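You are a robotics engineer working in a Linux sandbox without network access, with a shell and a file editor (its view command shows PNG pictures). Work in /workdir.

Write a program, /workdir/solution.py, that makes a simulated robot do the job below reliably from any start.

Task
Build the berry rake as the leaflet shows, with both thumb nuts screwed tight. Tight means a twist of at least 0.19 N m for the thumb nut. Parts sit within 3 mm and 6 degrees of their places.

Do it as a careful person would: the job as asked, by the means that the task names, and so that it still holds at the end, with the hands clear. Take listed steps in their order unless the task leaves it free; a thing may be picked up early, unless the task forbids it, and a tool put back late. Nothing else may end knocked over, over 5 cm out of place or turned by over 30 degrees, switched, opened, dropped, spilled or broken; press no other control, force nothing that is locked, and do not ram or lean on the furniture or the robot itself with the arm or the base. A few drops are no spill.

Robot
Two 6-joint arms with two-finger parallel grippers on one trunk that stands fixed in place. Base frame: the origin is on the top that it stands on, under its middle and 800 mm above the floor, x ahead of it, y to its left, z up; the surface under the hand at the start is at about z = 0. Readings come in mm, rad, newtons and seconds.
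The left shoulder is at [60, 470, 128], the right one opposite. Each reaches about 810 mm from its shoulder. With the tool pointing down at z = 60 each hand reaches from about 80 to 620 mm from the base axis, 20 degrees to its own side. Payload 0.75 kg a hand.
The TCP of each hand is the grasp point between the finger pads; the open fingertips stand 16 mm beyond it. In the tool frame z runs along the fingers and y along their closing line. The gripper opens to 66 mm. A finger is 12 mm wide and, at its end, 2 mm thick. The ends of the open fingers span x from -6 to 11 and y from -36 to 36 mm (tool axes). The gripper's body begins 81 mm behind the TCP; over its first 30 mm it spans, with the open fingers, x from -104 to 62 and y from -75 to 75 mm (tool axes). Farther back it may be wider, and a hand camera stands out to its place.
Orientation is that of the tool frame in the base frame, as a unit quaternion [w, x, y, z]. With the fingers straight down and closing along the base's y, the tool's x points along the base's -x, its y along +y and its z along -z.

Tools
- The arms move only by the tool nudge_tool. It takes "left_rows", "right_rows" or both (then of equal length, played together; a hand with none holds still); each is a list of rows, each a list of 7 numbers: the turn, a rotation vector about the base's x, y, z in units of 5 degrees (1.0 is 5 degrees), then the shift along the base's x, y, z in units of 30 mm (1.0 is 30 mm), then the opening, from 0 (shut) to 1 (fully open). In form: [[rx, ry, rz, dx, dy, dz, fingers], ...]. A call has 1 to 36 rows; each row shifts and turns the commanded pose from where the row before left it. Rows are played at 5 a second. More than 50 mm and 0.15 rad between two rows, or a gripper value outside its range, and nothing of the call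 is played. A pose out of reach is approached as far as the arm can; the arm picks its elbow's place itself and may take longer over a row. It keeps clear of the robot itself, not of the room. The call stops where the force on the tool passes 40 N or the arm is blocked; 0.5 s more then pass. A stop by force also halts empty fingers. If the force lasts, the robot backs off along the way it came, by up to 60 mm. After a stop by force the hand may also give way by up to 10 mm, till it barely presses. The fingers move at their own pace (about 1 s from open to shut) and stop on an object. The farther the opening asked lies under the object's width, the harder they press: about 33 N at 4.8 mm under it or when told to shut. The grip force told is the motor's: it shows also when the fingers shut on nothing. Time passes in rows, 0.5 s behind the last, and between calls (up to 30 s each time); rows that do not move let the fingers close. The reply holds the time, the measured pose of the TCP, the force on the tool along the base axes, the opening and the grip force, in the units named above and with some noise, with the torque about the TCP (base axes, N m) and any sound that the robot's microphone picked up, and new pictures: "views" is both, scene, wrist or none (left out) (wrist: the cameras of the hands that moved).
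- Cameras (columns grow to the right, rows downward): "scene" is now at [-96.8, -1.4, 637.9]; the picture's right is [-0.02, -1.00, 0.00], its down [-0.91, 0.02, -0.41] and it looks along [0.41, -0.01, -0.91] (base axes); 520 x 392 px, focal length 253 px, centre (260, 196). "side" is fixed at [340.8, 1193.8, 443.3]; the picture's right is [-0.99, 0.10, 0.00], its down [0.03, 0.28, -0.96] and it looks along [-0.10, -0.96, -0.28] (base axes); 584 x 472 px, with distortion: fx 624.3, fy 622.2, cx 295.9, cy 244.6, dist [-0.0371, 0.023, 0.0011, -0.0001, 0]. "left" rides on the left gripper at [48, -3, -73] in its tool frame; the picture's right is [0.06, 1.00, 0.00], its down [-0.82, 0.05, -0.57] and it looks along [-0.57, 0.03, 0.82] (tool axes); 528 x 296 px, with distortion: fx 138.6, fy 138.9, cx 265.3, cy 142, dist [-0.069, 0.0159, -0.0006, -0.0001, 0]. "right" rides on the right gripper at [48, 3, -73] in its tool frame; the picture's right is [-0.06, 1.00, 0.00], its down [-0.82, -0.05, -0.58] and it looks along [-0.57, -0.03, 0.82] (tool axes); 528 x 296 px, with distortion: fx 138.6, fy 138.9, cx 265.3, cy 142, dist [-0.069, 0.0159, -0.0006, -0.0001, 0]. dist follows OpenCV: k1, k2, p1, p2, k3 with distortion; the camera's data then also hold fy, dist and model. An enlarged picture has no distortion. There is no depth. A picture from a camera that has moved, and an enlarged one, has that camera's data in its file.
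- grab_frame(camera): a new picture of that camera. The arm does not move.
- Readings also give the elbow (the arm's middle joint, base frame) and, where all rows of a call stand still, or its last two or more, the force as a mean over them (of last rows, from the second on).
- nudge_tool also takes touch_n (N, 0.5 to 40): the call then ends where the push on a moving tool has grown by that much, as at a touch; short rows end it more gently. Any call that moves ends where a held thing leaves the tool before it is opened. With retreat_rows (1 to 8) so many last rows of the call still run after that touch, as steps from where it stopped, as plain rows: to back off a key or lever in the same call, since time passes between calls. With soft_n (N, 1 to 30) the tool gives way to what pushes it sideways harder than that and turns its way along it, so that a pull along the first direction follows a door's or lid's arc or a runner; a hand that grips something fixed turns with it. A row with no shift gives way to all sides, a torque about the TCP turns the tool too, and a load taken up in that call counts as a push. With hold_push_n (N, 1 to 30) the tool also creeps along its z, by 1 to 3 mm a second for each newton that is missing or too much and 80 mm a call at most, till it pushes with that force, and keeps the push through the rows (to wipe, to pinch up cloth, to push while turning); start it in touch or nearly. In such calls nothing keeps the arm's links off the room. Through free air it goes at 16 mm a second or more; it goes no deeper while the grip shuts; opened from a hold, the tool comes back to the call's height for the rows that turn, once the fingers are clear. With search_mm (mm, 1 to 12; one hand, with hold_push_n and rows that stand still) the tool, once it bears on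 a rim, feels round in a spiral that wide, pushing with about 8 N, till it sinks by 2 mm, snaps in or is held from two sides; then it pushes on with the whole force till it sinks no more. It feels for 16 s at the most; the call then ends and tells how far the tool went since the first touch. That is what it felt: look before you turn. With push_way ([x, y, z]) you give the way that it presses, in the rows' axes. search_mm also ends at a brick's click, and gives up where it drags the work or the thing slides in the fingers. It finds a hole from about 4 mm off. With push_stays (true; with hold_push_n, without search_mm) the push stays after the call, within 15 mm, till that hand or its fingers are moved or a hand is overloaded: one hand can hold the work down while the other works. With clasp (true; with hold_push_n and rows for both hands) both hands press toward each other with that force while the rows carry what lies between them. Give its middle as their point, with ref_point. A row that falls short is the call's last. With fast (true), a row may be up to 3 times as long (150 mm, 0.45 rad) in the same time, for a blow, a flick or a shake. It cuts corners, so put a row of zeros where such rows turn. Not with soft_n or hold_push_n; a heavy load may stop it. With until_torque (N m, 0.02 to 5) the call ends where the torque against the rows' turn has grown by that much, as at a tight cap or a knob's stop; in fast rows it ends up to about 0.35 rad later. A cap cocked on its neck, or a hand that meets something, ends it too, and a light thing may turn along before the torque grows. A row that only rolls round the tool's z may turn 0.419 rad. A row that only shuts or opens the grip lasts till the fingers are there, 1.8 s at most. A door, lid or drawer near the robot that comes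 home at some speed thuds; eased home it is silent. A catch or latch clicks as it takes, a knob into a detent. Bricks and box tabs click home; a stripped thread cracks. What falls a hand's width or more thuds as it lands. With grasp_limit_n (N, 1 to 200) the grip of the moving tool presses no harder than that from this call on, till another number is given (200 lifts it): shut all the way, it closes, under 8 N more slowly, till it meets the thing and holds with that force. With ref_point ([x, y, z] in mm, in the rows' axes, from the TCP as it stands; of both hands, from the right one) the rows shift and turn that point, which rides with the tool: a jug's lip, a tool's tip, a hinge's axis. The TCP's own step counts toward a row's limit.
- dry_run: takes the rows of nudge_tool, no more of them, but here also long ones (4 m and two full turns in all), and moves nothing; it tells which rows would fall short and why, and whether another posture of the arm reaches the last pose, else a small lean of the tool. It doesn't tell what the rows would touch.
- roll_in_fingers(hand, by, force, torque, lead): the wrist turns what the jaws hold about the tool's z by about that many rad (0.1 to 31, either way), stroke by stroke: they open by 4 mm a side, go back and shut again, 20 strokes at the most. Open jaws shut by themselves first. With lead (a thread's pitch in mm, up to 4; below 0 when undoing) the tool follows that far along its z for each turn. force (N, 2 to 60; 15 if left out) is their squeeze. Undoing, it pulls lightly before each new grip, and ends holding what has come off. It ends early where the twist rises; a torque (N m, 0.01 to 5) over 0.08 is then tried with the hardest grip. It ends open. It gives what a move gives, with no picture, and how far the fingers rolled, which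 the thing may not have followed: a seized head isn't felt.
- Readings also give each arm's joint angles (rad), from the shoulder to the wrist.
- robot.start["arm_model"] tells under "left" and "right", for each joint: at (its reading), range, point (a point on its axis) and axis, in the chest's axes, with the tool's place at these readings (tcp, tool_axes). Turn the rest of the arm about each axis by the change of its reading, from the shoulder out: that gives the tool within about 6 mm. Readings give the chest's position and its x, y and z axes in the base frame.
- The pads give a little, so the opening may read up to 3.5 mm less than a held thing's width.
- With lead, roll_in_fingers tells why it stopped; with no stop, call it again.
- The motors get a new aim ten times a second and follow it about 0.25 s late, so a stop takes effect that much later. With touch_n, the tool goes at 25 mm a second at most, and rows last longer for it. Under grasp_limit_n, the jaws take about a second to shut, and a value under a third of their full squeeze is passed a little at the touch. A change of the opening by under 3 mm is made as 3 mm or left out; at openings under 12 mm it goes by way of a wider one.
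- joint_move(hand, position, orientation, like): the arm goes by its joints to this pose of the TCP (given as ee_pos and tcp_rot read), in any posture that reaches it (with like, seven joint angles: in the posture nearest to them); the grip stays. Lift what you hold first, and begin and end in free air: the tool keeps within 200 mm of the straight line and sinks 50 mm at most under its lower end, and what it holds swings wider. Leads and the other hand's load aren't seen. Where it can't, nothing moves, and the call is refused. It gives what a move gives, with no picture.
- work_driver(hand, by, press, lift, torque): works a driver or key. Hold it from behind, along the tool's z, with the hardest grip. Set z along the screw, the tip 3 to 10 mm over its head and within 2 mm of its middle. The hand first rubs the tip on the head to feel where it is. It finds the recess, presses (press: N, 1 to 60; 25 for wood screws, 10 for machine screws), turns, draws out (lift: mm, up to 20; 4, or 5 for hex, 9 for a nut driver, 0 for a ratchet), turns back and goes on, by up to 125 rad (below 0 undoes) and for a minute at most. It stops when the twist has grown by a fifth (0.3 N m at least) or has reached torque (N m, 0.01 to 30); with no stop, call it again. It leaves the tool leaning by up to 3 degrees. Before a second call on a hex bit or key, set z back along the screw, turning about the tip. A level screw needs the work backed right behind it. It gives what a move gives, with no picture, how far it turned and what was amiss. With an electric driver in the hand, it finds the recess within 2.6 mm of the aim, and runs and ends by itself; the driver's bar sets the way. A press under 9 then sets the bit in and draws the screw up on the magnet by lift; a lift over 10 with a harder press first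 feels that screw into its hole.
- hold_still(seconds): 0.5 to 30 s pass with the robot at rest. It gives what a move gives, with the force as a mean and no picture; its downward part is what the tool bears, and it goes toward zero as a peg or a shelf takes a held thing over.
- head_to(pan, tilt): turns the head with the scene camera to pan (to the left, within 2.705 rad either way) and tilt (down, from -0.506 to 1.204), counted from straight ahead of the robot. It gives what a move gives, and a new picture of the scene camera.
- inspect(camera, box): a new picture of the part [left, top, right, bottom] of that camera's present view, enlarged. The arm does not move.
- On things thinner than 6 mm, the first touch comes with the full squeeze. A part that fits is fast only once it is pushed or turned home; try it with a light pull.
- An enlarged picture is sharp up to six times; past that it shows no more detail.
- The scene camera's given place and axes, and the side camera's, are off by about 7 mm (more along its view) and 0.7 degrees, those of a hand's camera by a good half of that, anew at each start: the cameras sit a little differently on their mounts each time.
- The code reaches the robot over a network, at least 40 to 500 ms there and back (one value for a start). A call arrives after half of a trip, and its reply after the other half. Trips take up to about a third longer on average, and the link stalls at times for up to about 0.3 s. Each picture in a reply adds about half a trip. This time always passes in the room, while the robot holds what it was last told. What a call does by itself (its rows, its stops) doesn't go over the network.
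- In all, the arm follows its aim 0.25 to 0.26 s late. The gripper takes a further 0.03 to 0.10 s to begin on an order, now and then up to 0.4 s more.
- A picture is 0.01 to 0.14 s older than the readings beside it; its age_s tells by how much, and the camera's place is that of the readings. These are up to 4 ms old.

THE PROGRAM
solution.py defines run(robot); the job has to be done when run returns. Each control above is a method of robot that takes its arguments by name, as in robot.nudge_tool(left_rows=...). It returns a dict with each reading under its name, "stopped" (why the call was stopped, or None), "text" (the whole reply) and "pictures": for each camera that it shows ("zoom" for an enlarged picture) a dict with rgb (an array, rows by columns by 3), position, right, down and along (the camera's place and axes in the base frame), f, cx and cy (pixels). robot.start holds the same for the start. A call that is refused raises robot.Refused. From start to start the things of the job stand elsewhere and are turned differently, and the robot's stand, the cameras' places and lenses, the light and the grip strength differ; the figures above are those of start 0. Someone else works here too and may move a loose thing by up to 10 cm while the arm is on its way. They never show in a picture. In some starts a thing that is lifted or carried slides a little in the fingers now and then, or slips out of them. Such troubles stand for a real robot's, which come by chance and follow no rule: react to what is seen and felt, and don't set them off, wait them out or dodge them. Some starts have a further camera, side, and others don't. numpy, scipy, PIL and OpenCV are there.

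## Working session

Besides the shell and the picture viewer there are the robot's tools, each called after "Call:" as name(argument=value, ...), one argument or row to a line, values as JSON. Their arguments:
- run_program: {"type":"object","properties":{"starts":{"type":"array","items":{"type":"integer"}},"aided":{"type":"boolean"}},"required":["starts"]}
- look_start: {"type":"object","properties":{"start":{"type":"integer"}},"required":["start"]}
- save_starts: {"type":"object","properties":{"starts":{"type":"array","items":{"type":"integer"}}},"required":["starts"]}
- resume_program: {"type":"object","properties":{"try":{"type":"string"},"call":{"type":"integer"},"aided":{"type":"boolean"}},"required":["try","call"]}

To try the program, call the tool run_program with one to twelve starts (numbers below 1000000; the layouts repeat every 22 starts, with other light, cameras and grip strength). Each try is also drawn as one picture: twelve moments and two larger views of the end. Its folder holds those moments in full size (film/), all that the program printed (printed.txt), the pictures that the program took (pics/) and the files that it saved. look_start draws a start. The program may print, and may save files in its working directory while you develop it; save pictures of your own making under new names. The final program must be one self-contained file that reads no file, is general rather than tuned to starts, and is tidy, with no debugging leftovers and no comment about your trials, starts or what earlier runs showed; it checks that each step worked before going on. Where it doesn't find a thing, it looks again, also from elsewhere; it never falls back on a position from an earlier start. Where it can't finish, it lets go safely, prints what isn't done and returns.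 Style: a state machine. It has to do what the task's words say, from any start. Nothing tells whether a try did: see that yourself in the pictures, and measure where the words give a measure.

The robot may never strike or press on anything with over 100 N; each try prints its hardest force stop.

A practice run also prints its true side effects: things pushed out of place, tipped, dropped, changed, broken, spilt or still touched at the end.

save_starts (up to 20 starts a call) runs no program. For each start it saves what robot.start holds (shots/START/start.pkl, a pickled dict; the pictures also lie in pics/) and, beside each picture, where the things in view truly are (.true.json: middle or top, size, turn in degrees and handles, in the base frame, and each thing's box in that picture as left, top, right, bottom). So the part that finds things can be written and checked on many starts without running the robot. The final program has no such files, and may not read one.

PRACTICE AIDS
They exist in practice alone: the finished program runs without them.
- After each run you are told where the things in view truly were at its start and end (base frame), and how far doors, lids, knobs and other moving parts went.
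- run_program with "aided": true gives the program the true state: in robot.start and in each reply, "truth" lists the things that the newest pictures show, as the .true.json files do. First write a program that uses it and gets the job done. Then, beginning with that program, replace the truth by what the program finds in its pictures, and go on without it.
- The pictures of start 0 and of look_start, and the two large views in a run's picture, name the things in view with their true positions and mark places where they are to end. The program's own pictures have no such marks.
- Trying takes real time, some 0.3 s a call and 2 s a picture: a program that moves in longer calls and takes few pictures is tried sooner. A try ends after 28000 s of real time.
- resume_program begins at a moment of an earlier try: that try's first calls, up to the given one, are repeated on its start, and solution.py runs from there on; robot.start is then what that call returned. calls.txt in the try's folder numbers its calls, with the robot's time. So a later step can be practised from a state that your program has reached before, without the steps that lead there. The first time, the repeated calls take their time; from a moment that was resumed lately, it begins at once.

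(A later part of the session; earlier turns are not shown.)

```bash
cd /workdir; cat src/70_hand.py
```

```text
# ---------------------------------------------------------------- what a hand does

class Hand:
    """The skills of one arm."""
    # Views of the board for calibration, in the board's frame: x, y, z, yaw, lean.
    LOOKS = {'right': ((0, -20, 150, 0, 0), (32, -40, 150, 90, 0), (40, -230, 130, 90, 0), (0, -130, 140, 180, 0),
                       (-50, -40, 140, 0, 25), (30, -30, 140, -70, 0), (-40, 150, 120, 40, 20)),
             'left': ((0, 240, 140, 0, 0), (40, 150, 140, -90, 0), (30, 330, 120, -90, 0), (-20, 60, 150, -50, 20),
                      (20, 220, 130, 70, 0), (0, 40, 150, 0, 0))}
    ON_NUT, ROUND_NUT = 24.7, 31.0

    def __init__(self, arm, world):
        self.arm, self.world, self.pinch = arm, world, None
        self.calibrated, self.drag = False, 3.0
        self.free = None            # the arm's bias before it began to press
        self.rest = grasp(200, 470 * arm.side, 290, 0)

    # ---- going about

    def travel(self, goal):
        for leg in route(self.world, self.arm, goal):
            if np.abs(leg[-1] - self.arm.q).max() > 0.012:
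                self.arm.drive(leg)
                self.check_hold()

    def above(self, T, height, least=0.0):
        """T raised by that height, or as much of it as the arm reaches."""
        for up in np.linspace(height, least, 6):
            if self.arm.solve(shifted(T, z=up)) is not None:
                return shifted(T, z=up)
        raise Setback('out of reach')

    def parked(self):
        return np.linalg.norm(self.arm.tool[:3, 3] - self.rest[:3, 3]) < 40

    def park(self):
        arm = self.arm
        if self.parked():
            return
        if self.world.board is not None:
            return self.travel(self.rest)
        arm.move(within_reach(arm, shifted(arm.tool, z=self.rest[2, 3] - arm.tool[2, 3])), 30)
        arm.move(self.rest, 35)

    def go_and_look(self, tool):
        """Goes to about this pose, higher if something stands there, and takes a wide picture; None if it can't."""
        arm = self.arm
        for up in (0, 35, 70):
            goal = within_reach(arm, shifted(tool, z=up))
            if goal is not None and self.world.clearance(arm.cloud(goal)) > 25:
                self.travel(goal)
                arm.send([], rest=1)
                return arm.view()
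        return None

    def calibrate(self):
        """Learns the arm's and its camera's errors from several views of the board."""
        arm, world = self.arm, self.world
        group = [(shape, T) for shape, T in world.standing() if shape not in (COMB, NUT)]
        fingers_seen, good = arm.sight_fingers(), 0
        for look in self.LOOKS[arm.name]:
            view = self.go_and_look(world.board @ grasp(*look))
            if view is None:
                continue
            pivot = arm.tool[:3, 3]
            fit = Fitter([view], group, np.eye(4), arm.doubt(), arm.finger_masks(), pivot).search(100 if good < 2 else 20)
            if fit.good(0.42, 120):
                arm.learn(arm.q, inv(fit.T) @ view.place, pivot, fit.evidence)
                good += 1
            fingers_seen = fingers_seen or arm.sight_fingers()
        self.calibrated = good >= 3 and fingers_seen
        if not self.calibrated:
            raise Setback('the %s arm could not be calibrated' % arm.name)

    # ---- looking

    def view_of(self, shape, T, margin=12.0):
        grown = shape.corners + margin * np.sign(shape.corners - shape.middle)
        return self.arm.view(self.ahead(apply(T, grown)))

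    def ahead(self, points):
        """The points, those behind the camera drawn forward."""
        camera = self.arm.tool @ self.arm.mount()
        local = apply(inv(camera), points)
        local[:, 2] = np.maximum(local[:, 2], 30)
        return apply(camera, local)

    def scout(self, part, places):
        """Looks for a part from over these places in turn, given as x, y and the tool's yaw; returns its pose or None."""
        arm = self.arm
        for x, y, yaw in places:
            view = self.go_and_look(grasp(x, y, 120, yaw))
            T = view and search(self.world, part, [view], lambda points: arm.view(self.ahead(points)), arm.finger_masks())
            if T is not None:
                return T
        return None

    def sight_part(self, part, sigma, view=None):
        """Refits a part that should lie about where it was last seen; False if it doesn't show there."""
        view = view or self.view_of(part.shape, part.T, 10 + 1.5 * sigma[3])
        hiding = self.arm.finger_masks() + self.world.standing(part)
        sigma = np.maximum(sigma, spread(0, part.kind.spin, 0, 0))
        fit = Fitter([view], part.shape, part.T, sigma, hiding, part.middle(), part.T).search()
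        seen = borne_out(view, part, fit, self.arm.finger_masks(), 0.38)
        if seen:
            part.T = fit.T
        return seen

    def sight_held(self, more=(), needed=True):
        """Measures how the part lies in the fingers: about as it did, or else slid or turned between the pads."""
        arm, part = self.arm, self.arm.held
        views = [self.view_of(part.shape, arm.tool @ arm.in_hand, 9), *more]
        sway = 2.0 if part.shape in (GATE, HANDLE, NUT) else 0.5
        pivot = apply(arm.tool, (TIP_X, 0, TIP_Z - 4))
        hiding = arm.finger_masks() + [(shape, self.world.body @ seat) for shape, seat in self.world.rake(part)]

        def fitted(guess, turn, slide, tries, keep):
            sigma = np.r_[np.radians([sway, turn, 1.0]), slide, 0.5, slide]
            return Fitter(views, part.shape, guess, sigma, hiding, pivot, arm.tool).search(tries, keep)

        fit = fitted(arm.tool @ arm.in_hand, 3.0, 2.0, 40, 6)
        for _ in range(2):
            slid = fitted(fit.T, 13.0, 5.0, 200, 10)
            if slid.match < fit.match + 0.04:
                break
            fit = fitted(slid.T, 3.0, 2.0, 20, 3)
        seen = borne_out(views[0], part, fit, arm.finger_masks(), 0.33)
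        if seen:
            arm.in_hand = inv(arm.tool) @ fit.T
        elif needed:
            raise Setback('the %s does not show in the fingers' % part.name)
        return seen

    def sight_rake(self, more=(), without=None):
        """Measures where the rake stands: roughly by all of it, then finely by its body."""
        arm, world = self.arm, self.world
        views = [self.view_of(BODY, world.body, 5), *more]
        hiding = arm.finger_masks() + ([(arm.held.shape, arm.tool @ arm.in_hand)] if arm.held else [])
        if without is not None:
            hiding.append((without.shape, without.T))
        pivot, rake = apply(world.body, (0, 0, 40)), world.rake(without)

        def fitted(guess, yaw, lateral, tries):
            return Fitter(views, rake, levelled(guess, BOARD_TOP), spread(0.4, yaw, lateral, 0.7), hiding, pivot).search(tries)

        fit = fitted(world.body, 1.5, 3, 30)
        if not fit.good(0.5, 60):
            fit = max(fit, fitted(fitted(world.body, 5, 9, 150).T, 1.5, 3, 10), key=lambda f: f.match)
        if not fit.good(0.33, 60):
            raise Setback('the rake does not show where it stood')
        hiding += [(shape, fit.T @ seat) for shape, seat in rake[1:]]
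        world.move_body(Fitter(views, BODY, levelled(fit.T, BOARD_TOP), spread(0.15, 0.4, 0.6, 0.25), hiding, pivot).refine(fit.T).T)

    # ---- holding

    def holds(self):
        return self.arm.opening > self.pinch.width - 5

    def present_pinch(self):
        return self.pinch._replace(tool=inv(self.arm.in_hand))

    def can_set(self, T, lift):
        """Whether the held part, as it now lies in the fingers, can be lowered to T from that height."""
        return effort(self.world, self.arm, self.arm.held, T, self.present_pinch(), lift) is not None

    def check_hold(self):
        if self.arm.held is not None and not self.holds():
            raise Setback('the %s has left the fingers' % self.arm.held.name)

    def sink(self, depth, firmness=8.0, step=3.0):
        """Lowers the tool by that depth, or till it is borne with so many newtons beyond the joints' drag."""
        arm = self.arm
        start, short = arm.tool, 0.0
        self.free = arm.bias() if self.free is None else self.free
        while start[2, 3] - arm.tool[2, 3] < depth - 0.6:
            gone = start[2, 3] - arm.tool[2, 3]
            down = min(step, depth - gone + 0.3)
            arm.move(shifted(start, z=-gone - down))
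            went = start[2, 3] - arm.tool[2, 3] - gone
            if went > 0.6 * down:
                short, self.free = 0.0, arm.bias() if arm.force[2] < self.drag + 2.5 else self.free
                self.drag += 0.25 * np.clip(arm.force[2] - self.drag, -2, 1)
            else:
                short += down - went
            if short > 10 or (short > 2.5 and arm.force[2] > self.drag + firmness):
                break

    def ease(self):
        """Stops pressing, without lifting."""
        free, self.free = self.free, None
        if free is not None:
            self.arm.relax(free)

    def approach(self, plan):
        """Goes over the part and looks; returns whether the planned pinch still serves."""
        arm, part, pinch = self.arm, plan.part, plan.pinch
        part.T, arm.order = plan.start, min(pinch.width + 14, arm.FULL_OPENING)
        self.travel(self.above(part.T @ pinch.tool, 45, 25))
        if not self.sight_part(part, spread(4, 4, 6, 7)):
            raise Setback('the %s is not where it was' % part.name)
        if effort(self.world, arm, part, part.T, pinch, 22) is None:
            return False
        arm.settle(shifted(part.T @ pinch.tool, z=22), (2, 2, 3))
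        self.sight_part(part, spread(1.5, 1.5, 1.5, 1.5))
        return True

    def pick(self, plan):
        arm, part, pinch = self.arm, plan.part, plan.pinch
        tool = part.T @ pinch.tool
        if self.world.clearance(arm.cloud(tool), part) < 5:
            arm.grip(pinch.width + 8)
        arm.settle(shifted(tool, z=13), (1, 1, 2))
        arm.settle(tool, (1, 1, 0.8), tries=8)
        if arm.tool[2, 3] > tool[2, 3] + 1.5:
            self.sink(arm.tool[2, 3] - tool[2, 3], 4.0)
            self.ease()
        if np.abs(twist_between(arm.tool, tool, apply(tool, (TIP_X, 0, TIP_Z)))[3:]).max() > 3.0:
            raise Setback('the fingers did not get round the %s' % part.name)
        arm.grip(0)
        if abs(arm.opening - pinch.width + 1.5) > 3.5:
            raise Setback('the fingers shut to %.1f mm on the %s' % (arm.opening, part.name))
        in_hand = inv(arm.tool) @ part.T
        in_hand[1, 3] -= apply(in_hand, apply(pinch.tool, (TIP_X, 0, TIP_Z - 4)))[1]
        arm.held, arm.in_hand, self.pinch = part, in_hand, pinch
        part.T, part.seat, part.leads = None, None, []
        arm.move(self.above(arm.tool, max(28, part.kind.entry + 4), 20), 5.0)
        self.check_hold()
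        self.sight_held()

    def let_go(self):
        """Opens the fingers a little and draws them up and away."""
        arm = self.arm
        if arm.held is not None:
            arm.held.T, arm.held = arm.tool @ arm.in_hand, None
        if arm.order < arm.opening - 3:
            arm.grip(max(arm.opening + 9, 20))
        arm.move(self.above(arm.tool, 30, 15), 6.0)

    def draw_back(self):
        """After a setback: goes up with what it still holds, or else with open fingers."""
        arm = self.arm
        self.ease()
        if arm.held is not None and not self.holds():
            arm.held.leads, arm.held = [self.world.landing(arm.held, arm.tool @ arm.in_hand)], None
        if arm.held is None:
            return self.let_go()
        arm.move(self.above(arm.tool, 30, 5), 5.0)

    def lowest(self, tool):
        """How far the held part's lowest corner is over the board with the tool at this pose."""
        return apply(tool @ self.arm.in_hand, self.arm.held.shape.cloud)[:, 2].min() - BOARD_TOP

    def set_down(self, place):
        """Sets the held part down at a free place on the board."""
        arm = self.arm
        self.travel(self.above(place @ inv(arm.in_hand), 25, 12))
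        self.sight_held(needed=False)
        arm.settle(shifted(place, z=6) @ inv(arm.in_hand), (3, 3, 1.5), tries=4)
        self.sink(self.lowest(arm.tool) - self.pinch.gap + 1.5, 4.0)
        self.ease()
        self.let_go()

    def square_up(self, place):
        """Presses the held part's lower edge on the board, so that it turns back between the pads."""
        tool = place @ self.pinch.tool
        self.travel(self.above(tool, 12 - self.lowest(tool), 5 - self.lowest(tool)))
        self.sink(self.arm.tool[2, 3] - tool[2, 3] + 3, 14.0)
        self.ease()
        self.arm.move(self.above(self.arm.tool, 25, 10), 5.0)
        self.sight_held()

    # ---- fitting

    def holding_at(self, place):
        """The tool's pose that has the held part at this pose in the body's frame."""
        return self.world.body @ place @ inv(self.arm.in_hand)

    def held_points(self, points):
        """Where points of the held part are, in the body's frame."""
        return apply(inv(self.world.body) @ self.arm.tool @ self.arm.in_hand, points)

    def heights_over(self, seat):
        return self.held_points(self.arm.held.kind.marks)[:, 2] - seat[2, 3]

    def sight_both(self):
        close = [self.arm.view()]
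        self.sight_held(more=close)
        self.sight_rake(close)

    def line_up(self, place, within, marks=None):
        marks = self.arm.held.kind.marks if marks is None else marks
        return self.arm.settle(self.holding_at(place), within, apply(self.arm.in_hand, marks), 16)

    def hover(self, place):
        """Brings the held part just over a place in the rake and measures both anew."""
        part = self.arm.held
        peek = part.kind.peek
        self.travel(self.above(self.holding_at(shifted(place, x=-peek)), 14 if peek else 26, 6))
        self.sight_both()
        if not self.can_set(self.world.body @ place, 6):
            raise Setback('the %s cannot be put in as it lies in the fingers' % part.name)
        self.arm.move(self.above(self.holding_at(place), 14, 6), 10.0)
        self.line_up(shifted(place, z=4), (1.5, 1.5, 1.5))
        (self.sight_held if peek else self.sight_both)()

    def fit_on(self, seat):
        """Lowers the held part over its pegs or studs, or into its notches; where it catches part way, it is eased past."""
        kind, height = self.arm.held.kind, np.inf
        low = self.pinch.gap or kind.proud - 1.5
        for dx, dy in ((0, 0), (0, 0), (1, 0), (-1, 0), (0, 1), (0, -1), (0, 0)):
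            threaded = height < kind.entry - 4
            if not threaded:
                self.hover(shifted(seat, z=kind.entry))
            self.line_up(shifted(seat, dx, dy, (height if threaded else kind.entry) + 2), (kind.play, kind.play, 1.0))
            self.sink(self.heights_over(seat).mean() - low, 12.0 if threaded else 7.0)
            self.ease()
            self.check_hold()
            self.sight_held()
            height = self.heights_over(seat).mean()
            if height < low + 3.2:
                return
            if height >= kind.entry - 4:
                self.arm.move(shifted(self.arm.tool, z=kind.entry + 8 - self.heights_over(seat).min()), 4.0)
        raise Setback('the %s does not go on' % self.arm.held.name)

    def slot_in(self, seat):
        """Dips the tongue's front corner into the slot, slides it to the slot's end and lets the rest down."""
        arm, front = self.arm, SIDE_TONGUE[0]

        def dipped(pitch, back, depth, aside=0.0):
            return seat @ pose(front[0] + back, aside, SLOT_DEPTH - depth) @ pose(ry=-pitch) @ pose(-front[0])

        def behind():
            return apply(inv(seat), self.held_points(front))[0] - front[0]

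        def let_down(aside):
            self.free = arm.bias()
            for pitch, back in ((5, 1.5), (5, -1), (3.5, -1.5), (2, -2), (0, -2)):
                arm.move(self.holding_at(dipped(pitch, min(back, behind() - 0.6), 4.5, aside)))
            for _ in range(3):
                self.sink(self.heights_over(seat).mean() + 0.3)
                self.ease()
                if self.heights_over(seat).mean() < 2.5:
                    break
                arm.move(self.holding_at(dipped(0, behind() - 1.5, SLOT_DEPTH - 1 - self.heights_over(seat)[0], aside)))

        self.hover(dipped(5, 4, 0))
        for aside in (0, 0, 0.6, -0.6, 0, 1.1, -1.1, 0, 0.6, -0.6):
            self.line_up(dipped(5, 4, -1.5, aside), (1.5, 0.35, 0.9), [front, (15, 0, 0)])
            self.sink(self.heights_over(seat)[0] - SLOT_DEPTH + 4.5)
            self.ease()
            self.check_hold()
            if self.heights_over(seat)[0] < SLOT_DEPTH - 2.5:
                let_down(aside)
                self.sight_held()
                if self.heights_over(seat).max() < 3.5:
                    return
            arm.move(shifted(arm.tool, z=SLOT_DEPTH + 4 - self.heights_over(seat).min()), 4.0)
            self.sight_both()
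        raise Setback('the %s does not go in' % arm.held.name)

    def check_seated(self, part, seat):
        """Looks at a part just fitted; returns the twist by which it is off its seat."""
        part.T = self.world.body @ seat
        view = self.view_of(part.shape, part.T)
        self.sight_rake([view], part)
        part.T = self.world.body @ seat
        if not self.sight_part(part, spread(2, 1.5, 1.5, 3), view):
            raise Setback('the %s does not show in its seat' % part.name)
        return twist_between(self.world.body @ seat, part.T, part.middle())

    # ---- screwing

    def nut_grip(self, seat, height):
        """The tool's pose in the middle of a stroke, round a nut that far over its seat; None if out of reach."""
        for yaw in (-90 * self.arm.side, 90 * self.arm.side):
            middle = self.world.body @ pose(*seat[:3, 3], rz=yaw) @ pose(z=6.5 + 0.8 * height + TIP_Z, ry=180)
            if all(self.arm.solve(shifted(middle, z=up) @ pose(rz=end)) is not None for up, end in ((0, 32), (22, -32))):
                return middle
        return None

    def go_over_nut(self, nut):
        self.arm.order = self.ROUND_NUT
        self.travel(self.above(self.nut_grip(nut.seat, THREAD_LENGTH), 30, 18))

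    def sight_nut(self, nut):
        """Looks at a nut on its stud; returns its height over the seat and the tool's pose for turning it."""
        off = self.check_seated(nut, nut.seat)
        if np.hypot(*off[3:5]) > 2.5 or not -2 < off[5] < THREAD_LENGTH + 2.5:
            raise Setback('the %s is not on its stud' % nut.name)
        height = float(np.clip(off[5], 0, THREAD_LENGTH))
        tool = self.nut_grip(nut.seat, height)
        if tool is None:
            raise Setback('the %s has gone out of reach' % nut.name)
        return height, shifted(tool, *off[3:5])

    def surround(self, tool):
        """Brings the open fingers round the nut; with its joints left slack, the hand doesn't creep during the strokes."""
        arm, tip = self.arm, [(0, 0, TIP_Z)]
        arm.roll_freely(np.degrees(turn_vector(inv(arm.tool) @ tool)[2]))
        if arm.tool[2, 3] > tool[2, 3] + 10:
            arm.settle(shifted(tool, z=15), (1, 1, 2), tip)
        if np.abs(apply(arm.tool, tip) - apply(tool, tip)).max() > 1.8:
            arm.settle(tool, (1.2, 1.2, 1.2), tip, 6)
            arm.relax(arm.bias())

    def stroke(self, tool, sweep, pace, torque, press=0.0):
        """Turns the nut clockwise once, from this pose of the tool on; True where the torque ends it."""
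        arm = self.arm
        self.surround(tool)
        free = arm.bias()
        if abs(arm.grip(0) - self.ON_NUT) > 1.6:
            raise Setback('the fingers shut to %.1f mm on the nut' % arm.opening)
        if press:
            self.sink(4, press, 1.5)
        stopped = arm.roll(sweep, pace, until_torque=torque)
        if press or stopped:
            self.free = free
            self.ease()
        arm.grip(self.ROUND_NUT)
        if stopped and 'torque' not in stopped:
            raise Setback('the wrist was stopped: %s' % stopped)
        return bool(stopped)

    def run_down(self, nut):
        """Screws the nut down till it bears, looking after each turn; the loose rake doesn't yet turn with it."""
        for _ in range(int(THREAD_LENGTH / THREAD_PITCH) + 5):
            height, tool = self.sight_nut(nut)
            low = height < 1.5 * THREAD_PITCH
            pace, torque = (6.1, 0.08) if low else (15.1, 0.12)
            if any(self.stroke(tool @ pose(rz=-30), 60, pace, torque) for _ in range(6)) and low:
                return
        raise Setback('the %s does not come to bear' % nut.name)

    def tighten(self, nut, stops):
        """Presses the rake onto the board and turns the nut by two flats till the full torque has ended so many strokes."""
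        for _ in range(16):
            _, tool = self.sight_nut(nut)
            start = yaw_of(inv(tool) @ nut.T) % NUT_FACET - 30
            stops -= self.stroke(tool @ pose(rz=start), 30, 3.0, TIGHT + 0.03, 6.0)
            if not stops:
                return
        raise Setback('the %s does not come tight' % nut.name)
```

```bash
cd /workdir; cat src/40_arm.py
```

```text
# ---------------------------------------------------------------- the arms

class Setback(Exception):
    """A step didn't work; the state machine decides what to try next."""


class Link:
    """The robot with its newest readings."""

    def __init__(self, robot):
        self.robot, self.readings = robot, robot.start

    def call(self, tool, **arguments):
        reply = getattr(self.robot, tool)(**arguments)
        if 'left_ee_pos' in reply:
            self.readings = reply
        return reply

    def enlarge(self, camera, whole, points, most=6.0):
        """An enlarged picture that holds the points; whole is a View with that camera's lens and place."""
        size = np.array([whole.width, whole.height], float)
        uv = np.clip(whole.project(points), 0, size)
        half = size / 2 * np.clip((np.ptp(uv, axis=0) / size).max(), 1 / most, 1)
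        middle = np.clip((uv.min(axis=0) + uv.max(axis=0)) / 2, half, size - half)
        return self.call('inspect', camera=camera, box=np.r_[middle - half, middle + half].round(1).tolist())['pictures']['zoom']


class Arm:
    """One arm. Its poses are true ones: the readings with a calibration learnt from its camera."""
    FULL_OPENING = 66.0
    LONGEST_REACH = 600.0
    BLOCKED = 9.0               # mm by which the aim runs ahead of a tool that has met something
    # Calibration: joint zeros, sag of three joints, shift of the foot, twist of the camera's mount.
    DOUBT = np.r_[np.radians([1.0, 1.5, 1.5, 2.5, 2.5, 3.0, 0.3, 0.3, 0.3]), 9, 9, 1.5, np.radians([0.5] * 3), 3, 3, 7]
    SCATTER = np.radians([0.06, 0.07, 0.07, 0.08, 0.08, 0.1])

    def __init__(self, link, name):
        self.link, self.name = link, name
        start = link.robot.start
        model = start['arm_model'][name]
        chest = frame(np.array(start['chest axes']).T, start['chest position'])
        self.used = [j for j, axis in enumerate(model['axis']) if np.linalg.norm(axis) > 0.5]
        self.axes = unit(np.array(model['axis'])[self.used] @ chest[:3, :3].T)
        self.points = apply(chest, np.array(model['point'])[self.used])
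        self.zero = np.array(model['at'])[self.used]
        self.range = np.array(model['range'])[self.used]
        self.end = chest @ frame(Rotation.from_matrix(np.array(model['tool_axes']).T).as_matrix(), model['tcp'])
        self.shoulder = self.points[1]
        self.side = np.sign(self.shoulder[1])
        self.lens = start['pictures'][name]
        self.given_mount = inv(self.end) @ camera_pose(self.lens)
        self.error, self.covariance = np.zeros(len(self.DOUBT)), np.diag(self.DOUBT ** 2)
        self.sightings = []
        self.slack = np.zeros(6)
        self.order = start[name + '_opening']
        self.held, self.in_hand = None, None
        self.read()
        self.aim = self.chain(self.q)[0]
        if self.aim[2, 2] < -0.999:
            # A hand that hangs about straight down has been told exactly that.
            self.aim = twisted(self.aim, np.r_[np.cross(self.aim[:3, 2], (0, 0, -1)), 0, 0, 0], self.aim[:3, 3])

    # ---- kinematics

    def chain(self, q):
        """The tool's pose, the Jacobian and the joints' places at these angles."""
        T, axes, points = np.eye(4), [], []
        for axis, point, angle in zip(self.axes, self.points, q - self.zero):
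            axes.append(T[:3, :3] @ axis)
            points.append(apply(T, point))
            R = turn_matrix(axis * angle)
            T = T @ frame(R, point - R @ point)
        T, axes, points = T @ self.end, np.array(axes), np.array(points)
        return T, np.r_[axes.T, np.cross(axes, T[:3, 3] - points).T], points

    def true_tool(self, q, error=None):
        error = self.error if error is None else error
        J = self.chain(q)[1]
        sag = np.zeros(6)
        sag[[1, 2, 4]] = error[6:9] * J[5, [1, 2, 4]] / (500, 300, 200)
        return shifted(self.chain(q + error[:6] + sag)[0], *error[9:12])

    def mount(self, error=None):
        error = self.error if error is None else error
        return self.given_mount @ twisted(np.eye(4), error[12:], np.zeros(3))

    def solve(self, T, margin=0.0):
        """The joint angles for a true pose of the tool, or None where it is out of reach."""
        wrist = apply(T, (0, 0, -200)) - self.error[9:12] - self.shoulder
        if not 150 < np.linalg.norm(wrist) < self.LONGEST_REACH - margin or np.hypot(*wrist[:2]) < 70:
            return None
        q = np.array([np.arctan2(-self.side * wrist[1], wrist[0]), 0.1, 1.6, 0.0, 1.3, 0.0])
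        q[5] = wrap(q[5] + turn_vector(T @ inv(self.chain(q)[0])) @ self.chain(q)[1][:3, 5], 2 * np.pi)
        for _ in range(30):
            miss = twist_between(self.true_tool(q), T)
            if np.abs(miss[:3]).max() < 2e-4 and np.abs(miss[3:]).max() < 0.03:
                q[5] = wrap(q[5], 2 * np.pi)
                within = (q > self.range[:, 0] + 0.06).all() and (q < self.range[:, 1] - 0.06).all()
                return q if within and q[4] > 0.25 else None
            step = np.linalg.lstsq(self.chain(q)[1], miss, rcond=None)[0]
            q = q + step * min(1.0, 0.4 / np.abs(step).max())
        return None

    # ---- readings and pictures

    def read(self, given=None):
        """Takes over the newest readings; the tool's pose as read sharpens the rounded joint angles."""
        readings = self.link.readings
        weight = 1 / np.array([3e-4] * 3 + [0.1] * 3)
        if given is None:
            w, x, y, z = readings[self.name + '_tcp_rot']
            given = frame(Rotation.from_quat([x, y, z, w]).as_matrix(), readings[self.name + '_ee_pos'])
            weight[:3] /= 2.5
        q = np.array(readings[self.name + '_joint angles'])[self.used]
        T, J, _ = self.chain(q)
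        A = np.r_[J * weight[:, None], np.eye(6) / 5e-4]
        self.q = q + np.linalg.lstsq(A, np.r_[twist_between(T, given) * weight, np.zeros(6)], rcond=None)[0]
        self.tool = self.true_tool(self.q)
        self.opening = readings[self.name + '_opening']
        self.force = np.array(readings[self.name + '_wrist_force'])

    def view(self, points=None, most=6.0):
        """A picture of these points, or else of all that lies ahead of the fingers."""
        if points is None:
            points = apply(self.tool @ self.mount(), [(x, y, 100) for x in (-95, 95) for y in (-85, 15)])
        picture = self.link.enlarge(self.name, View(self.lens, self.tool @ self.mount()), points, most)
        self.read(camera_pose(picture) @ inv(self.given_mount))
        return View(picture, self.tool @ self.mount())

    def finger_masks(self):
        return [(shape, self.tool @ pose(y=k * self.opening / 2)) for k, shape in FINGER_MASKS.items()]

    def cloud(self, T, opening=None):
        """Points all over the gripper and what it holds, with the tool at T."""
        points = gripper_cloud(max(self.opening, self.order) if opening is None else opening)
        if self.held is not None:
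            points = np.vstack([points, apply(self.in_hand, self.held.shape.cloud)])
        return apply(T, points)

    # ---- calibration

    def _camera(self, q, error):
        """The camera's pose at these joint angles; with none, its pose in the tool frame."""
        return self.mount(error) if q is None else self.true_tool(q, error) @ self.mount(error)

    def _camera_slopes(self, q, pivot):
        here = self._camera(q, self.error)
        return np.array([twist_between(here, self._camera(q, self.error + step), pivot) / step.sum()
                         for step in np.diag(self.DOUBT * 1e-3)]).T

    def doubt(self):
        """The covariance of the camera's pose now, about the TCP."""
        G = self._camera_slopes(self.q, self.tool[:3, 3])
        return G @ self.covariance @ G.T + np.diag(spread(0.25, 0.25, 0.6, 0.6) ** 2)

    def learn(self, q, camera, pivot, evidence):
        """Adds a measured pose of the camera and fits the calibration to all such poses anew."""
        noise = np.linalg.inv(evidence + np.diag(spread(20, 20, 50, 50) ** -2)) + np.diag(spread(0.12, 0.12, 0.3, 0.3) ** 2)
        self.sightings.append([q, camera, pivot, np.linalg.inv(noise), None])
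        for again in range(2):
            H, b = np.diag(self.DOUBT ** -2), -self.error / self.DOUBT ** 2
            for sighting in self.sightings:
                q, camera, pivot, weight, G = sighting
                if G is None or len(self.sightings) < 5:
                    G = sighting[4] = self._camera_slopes(q, pivot)
                miss = twist_between(self._camera(q, self.error), camera, pivot)
                if again:
                    weight = weight / (1 + miss @ weight @ miss / 25)
                H, b = H + G.T @ weight @ G, b + G.T @ weight @ miss
            self.covariance = np.linalg.inv(H)
            self.error = self.error + self.covariance @ b
        self.tool = self.true_tool(self.q)

    def sight_fingers(self):
        """Measures where the camera sits against the open fingertips."""
        tips = [(x, y, z) for x, z in ((14, 24), (-8, -8)) for y in (-50, 50)]
        view = self.view(apply(self.tool, tips))
        view.place = self.mount()
        fingers = [(shape, pose(y=k * self.opening / 2)) for k, shape in FINGERS.items()]
        pivot = np.array([0, 0, TIP_Z])
        G = self._camera_slopes(None, pivot)
        fit = Fitter([view], fingers, np.eye(4), G @ self.covariance @ G.T, pivot=pivot).search(30)
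        if fit.good(0.45, 30):
            self.learn(None, inv(fit.T) @ view.place, pivot, fit.evidence)
        return fit.good(0.45, 30)

    # ---- moving

    def _play(self):
        """Half the band within which friction holds each joint against its motor."""
        reach = abs(self.chain(self.q)[1][5, 1])
        return np.radians([0.28, 0.08 + 0.0012 * reach, 0.33, 0.1, 0.16, 0.26])

    def send(self, poses, rest=1, widest=0.145, **options):
        """Plays the steps between these poses, as the motors count them; returns the last reply."""
        fingers = float(np.clip(self.order / self.FULL_OPENING, 0, 1))
        rows = []
        for step in map(twist_between, poses, poses[1:]):
            count = int(max(np.linalg.norm(step[:3]) / widest, np.linalg.norm(step[3:]) / 48)) + 1
            rows += [step / count] * count
        rows += [np.zeros(6)] * rest
        for row in rows:
            self.aim = twisted(self.aim, row, self.aim[:3, 3])
        rows = [np.r_[np.degrees(row[:3]) / 5, row[3:] / 30, fingers].round(5).tolist() for row in rows]
        for first in range(0, len(rows), 36):
            reply = self.link.call('nudge_tool', **{self.name + '_rows': rows[first:first + 36]}, **options)
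            if reply['stopped']:
                break
        self.read()
        if reply['stopped']:
            self.aim, self.slack = self.chain(self.q)[0], np.zeros(6)
            if not options:
                raise Setback('the %s arm was stopped: %s' % (self.name, reply['stopped']))
        return reply

    def bias(self):
        """How far each joint's aim leads it beyond what friction takes up: its sag, and any push on the tool."""
        T, J, _ = self.chain(self.q)
        return np.linalg.lstsq(J, twist_between(T, self.aim), rcond=None)[0] - self.slack * self._play()

    def relax(self, bias):
        """Takes back the push that has built up since the bias was this; friction keeps the arm where it is."""
        self.slack = np.zeros(6)
        self.send([self.aim, self.chain(self.q + bias)[0]])

    def drive(self, path, chosen=None, eagerness=0.8, **options):
        """Follows a list of joint angles; each joint's aim leads it by what friction holds back."""
        before, play = self.q, self._play()
        start = command = before + self.slack * play
        poses, last, slack = [self.chain(start)[0]], before, self.slack
        for q in path:
            moving = np.abs(q - last) > np.radians(0.05) if chosen is None else chosen
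            going = np.sign(q - last)
            lead = np.where(going * slack > eagerness, slack, eagerness * going)
            slack = np.where(moving, lead, slack if chosen is None else 0.6 * slack)
            command, last = q + slack * play, q
            poses.append(self.chain(command)[0])
        reply = self.send(poses, **options)
        went = self.q - before
        self.slack = np.clip((command - self.q) / play, -1, 1)
        self.slack = np.where((np.abs(went) > np.radians(0.12)) & (went * slack > 0), np.sign(went), self.slack)
        if reply['stopped']:
            self.slack = np.zeros(6)
        return reply

    def line(self, A, B, pace=25.0):
        """Joint angles that take the TCP straight from A to B, or None."""
        qa = self.q if A is None else self.solve(A)
        A = self.tool if A is None else A
        qb = self.solve(B)
        if qa is None or qb is None:
            return None
        count = int(np.ceil(max(np.linalg.norm(B[:3, 3] - A[:3, 3]) / pace, np.abs(qb - qa).max() * 200 / pace,
                                np.linalg.norm(turn_vector(B @ inv(A))) * 220 / pace, 0.5)))
        path = []
        for share in np.arange(1, count) / count:
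            q = qa + share * (qb - qa)
            aim = frame(self.true_tool(q)[:3, :3], A[:3, 3] + share * (B[:3, 3] - A[:3, 3]))
            for _ in range(4):
                step = np.linalg.lstsq(self.chain(q)[1], twist_between(self.true_tool(q), aim), rcond=None)[0]
                q = q + step * min(1.0, 0.3 / max(np.abs(step).max(), 1e-9))
            path.append(q)
        return path + [qb]

    def move(self, goal, pace=20.0, **options):
        path = self.line(None, goal, pace)
        if path is None:
            raise Setback('out of reach')
        return self.drive(path, **options)

    def misses(self, goal, points, within):
        """The matrix that turns a twist of the tool into the points' moves, in units of their tolerance."""
        levers = apply(self.tool, points) - self.tool[:3, 3]
        return np.vstack([np.c_[np.cross(lever, np.eye(3)), np.eye(3)] / np.array(within)[:, None] for lever in levers])

    def trim(self, goal, points, within):
        """One small step toward the goal, by those joints whose scatter is worth it; False where none is."""
        A = np.vstack([self.misses(goal, points, within) / np.sqrt(len(points)), np.c_[np.eye(3) * 50, np.zeros((3, 3))]])
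        miss, AJ = A @ twist_between(self.tool, goal), A @ self.chain(self.q)[1]
        scatter = (np.linalg.norm(AJ, axis=0) * self.SCATTER) ** 2
        best = (miss @ miss, np.zeros(6, bool), np.zeros(6))
        for code in range(1, 64):
            chosen, step = (code >> np.arange(6)) & 1 > 0, np.zeros(6)
            step[chosen] = np.linalg.lstsq(AJ[:, chosen], miss, rcond=None)[0]
            cost = ((AJ @ step - miss) ** 2).sum() + 0.5 * scatter[chosen].sum()
            if cost < best[0]:
                best = (cost, chosen, step)
        if best[1].any():
            self.drive([self.q + best[2]], best[1], 0.7)
        return bool(best[1].any())

    def settle(self, goal, within, points=((TIP_X, 0, TIP_Z),), tries=12):
        """Brings points of the tool frame to their places, within so many mm along x, y and z, against the joints' friction."""
        miss = twist_between(self.tool, goal)
        if np.linalg.norm(miss[3:]) > 6 or np.linalg.norm(miss[:3]) > 0.05:
            self.move(goal, 10.0)
        free = self.bias()
        for attempt in range(tries):
            miss = twist_between(self.tool, goal)
            leeway = 1 + max(0, attempt - 5) / 10
            if np.abs(self.misses(goal, points, within) @ miss).max() < leeway and np.linalg.norm(miss[:3]) < 0.02 * leeway:
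                return True
            if not self.trim(goal, points, within):
                break
            if np.linalg.norm(self.chain(self.q)[1][3:] @ (self.bias() - free)) > self.BLOCKED:
                self.relax(free)
                break
        return False

    def roll(self, angle, pace, **options):
        """Turns the wrist alone, by so many degrees a row; returns why it was stopped, if it was."""
        self.slack[5] = np.sign(angle)
        return self.send([self.aim, self.aim @ pose(rz=angle)], 0, np.radians(pace), **options)['stopped']

    def roll_freely(self, angle):
        """Turns the empty hand; a wobble of its axis tells that the aim is reckoned askew, which is put right."""
        aim, before = self.aim, self.chain(self.q)[0]
        self.roll(angle, 20.0)
        if abs(angle) > 40:
            x, y, _ = (self.chain(self.q)[0] - before)[:3, 2] @ aim[:3, :3]
            skew = 0.5 * complex(x, y) / (np.exp(1j * np.radians(angle)) - 1)
            self.aim = self.aim @ frame(turn_matrix((-skew.imag, skew.real, 0)), np.zeros(3))

    def grip(self, opening, **options):
        """Sets the fingers and waits for them; returns the opening reached."""
        self.order = float(np.clip(opening, 0, self.FULL_OPENING))
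        self.send([], rest=2, **options)
        return self.opening
```

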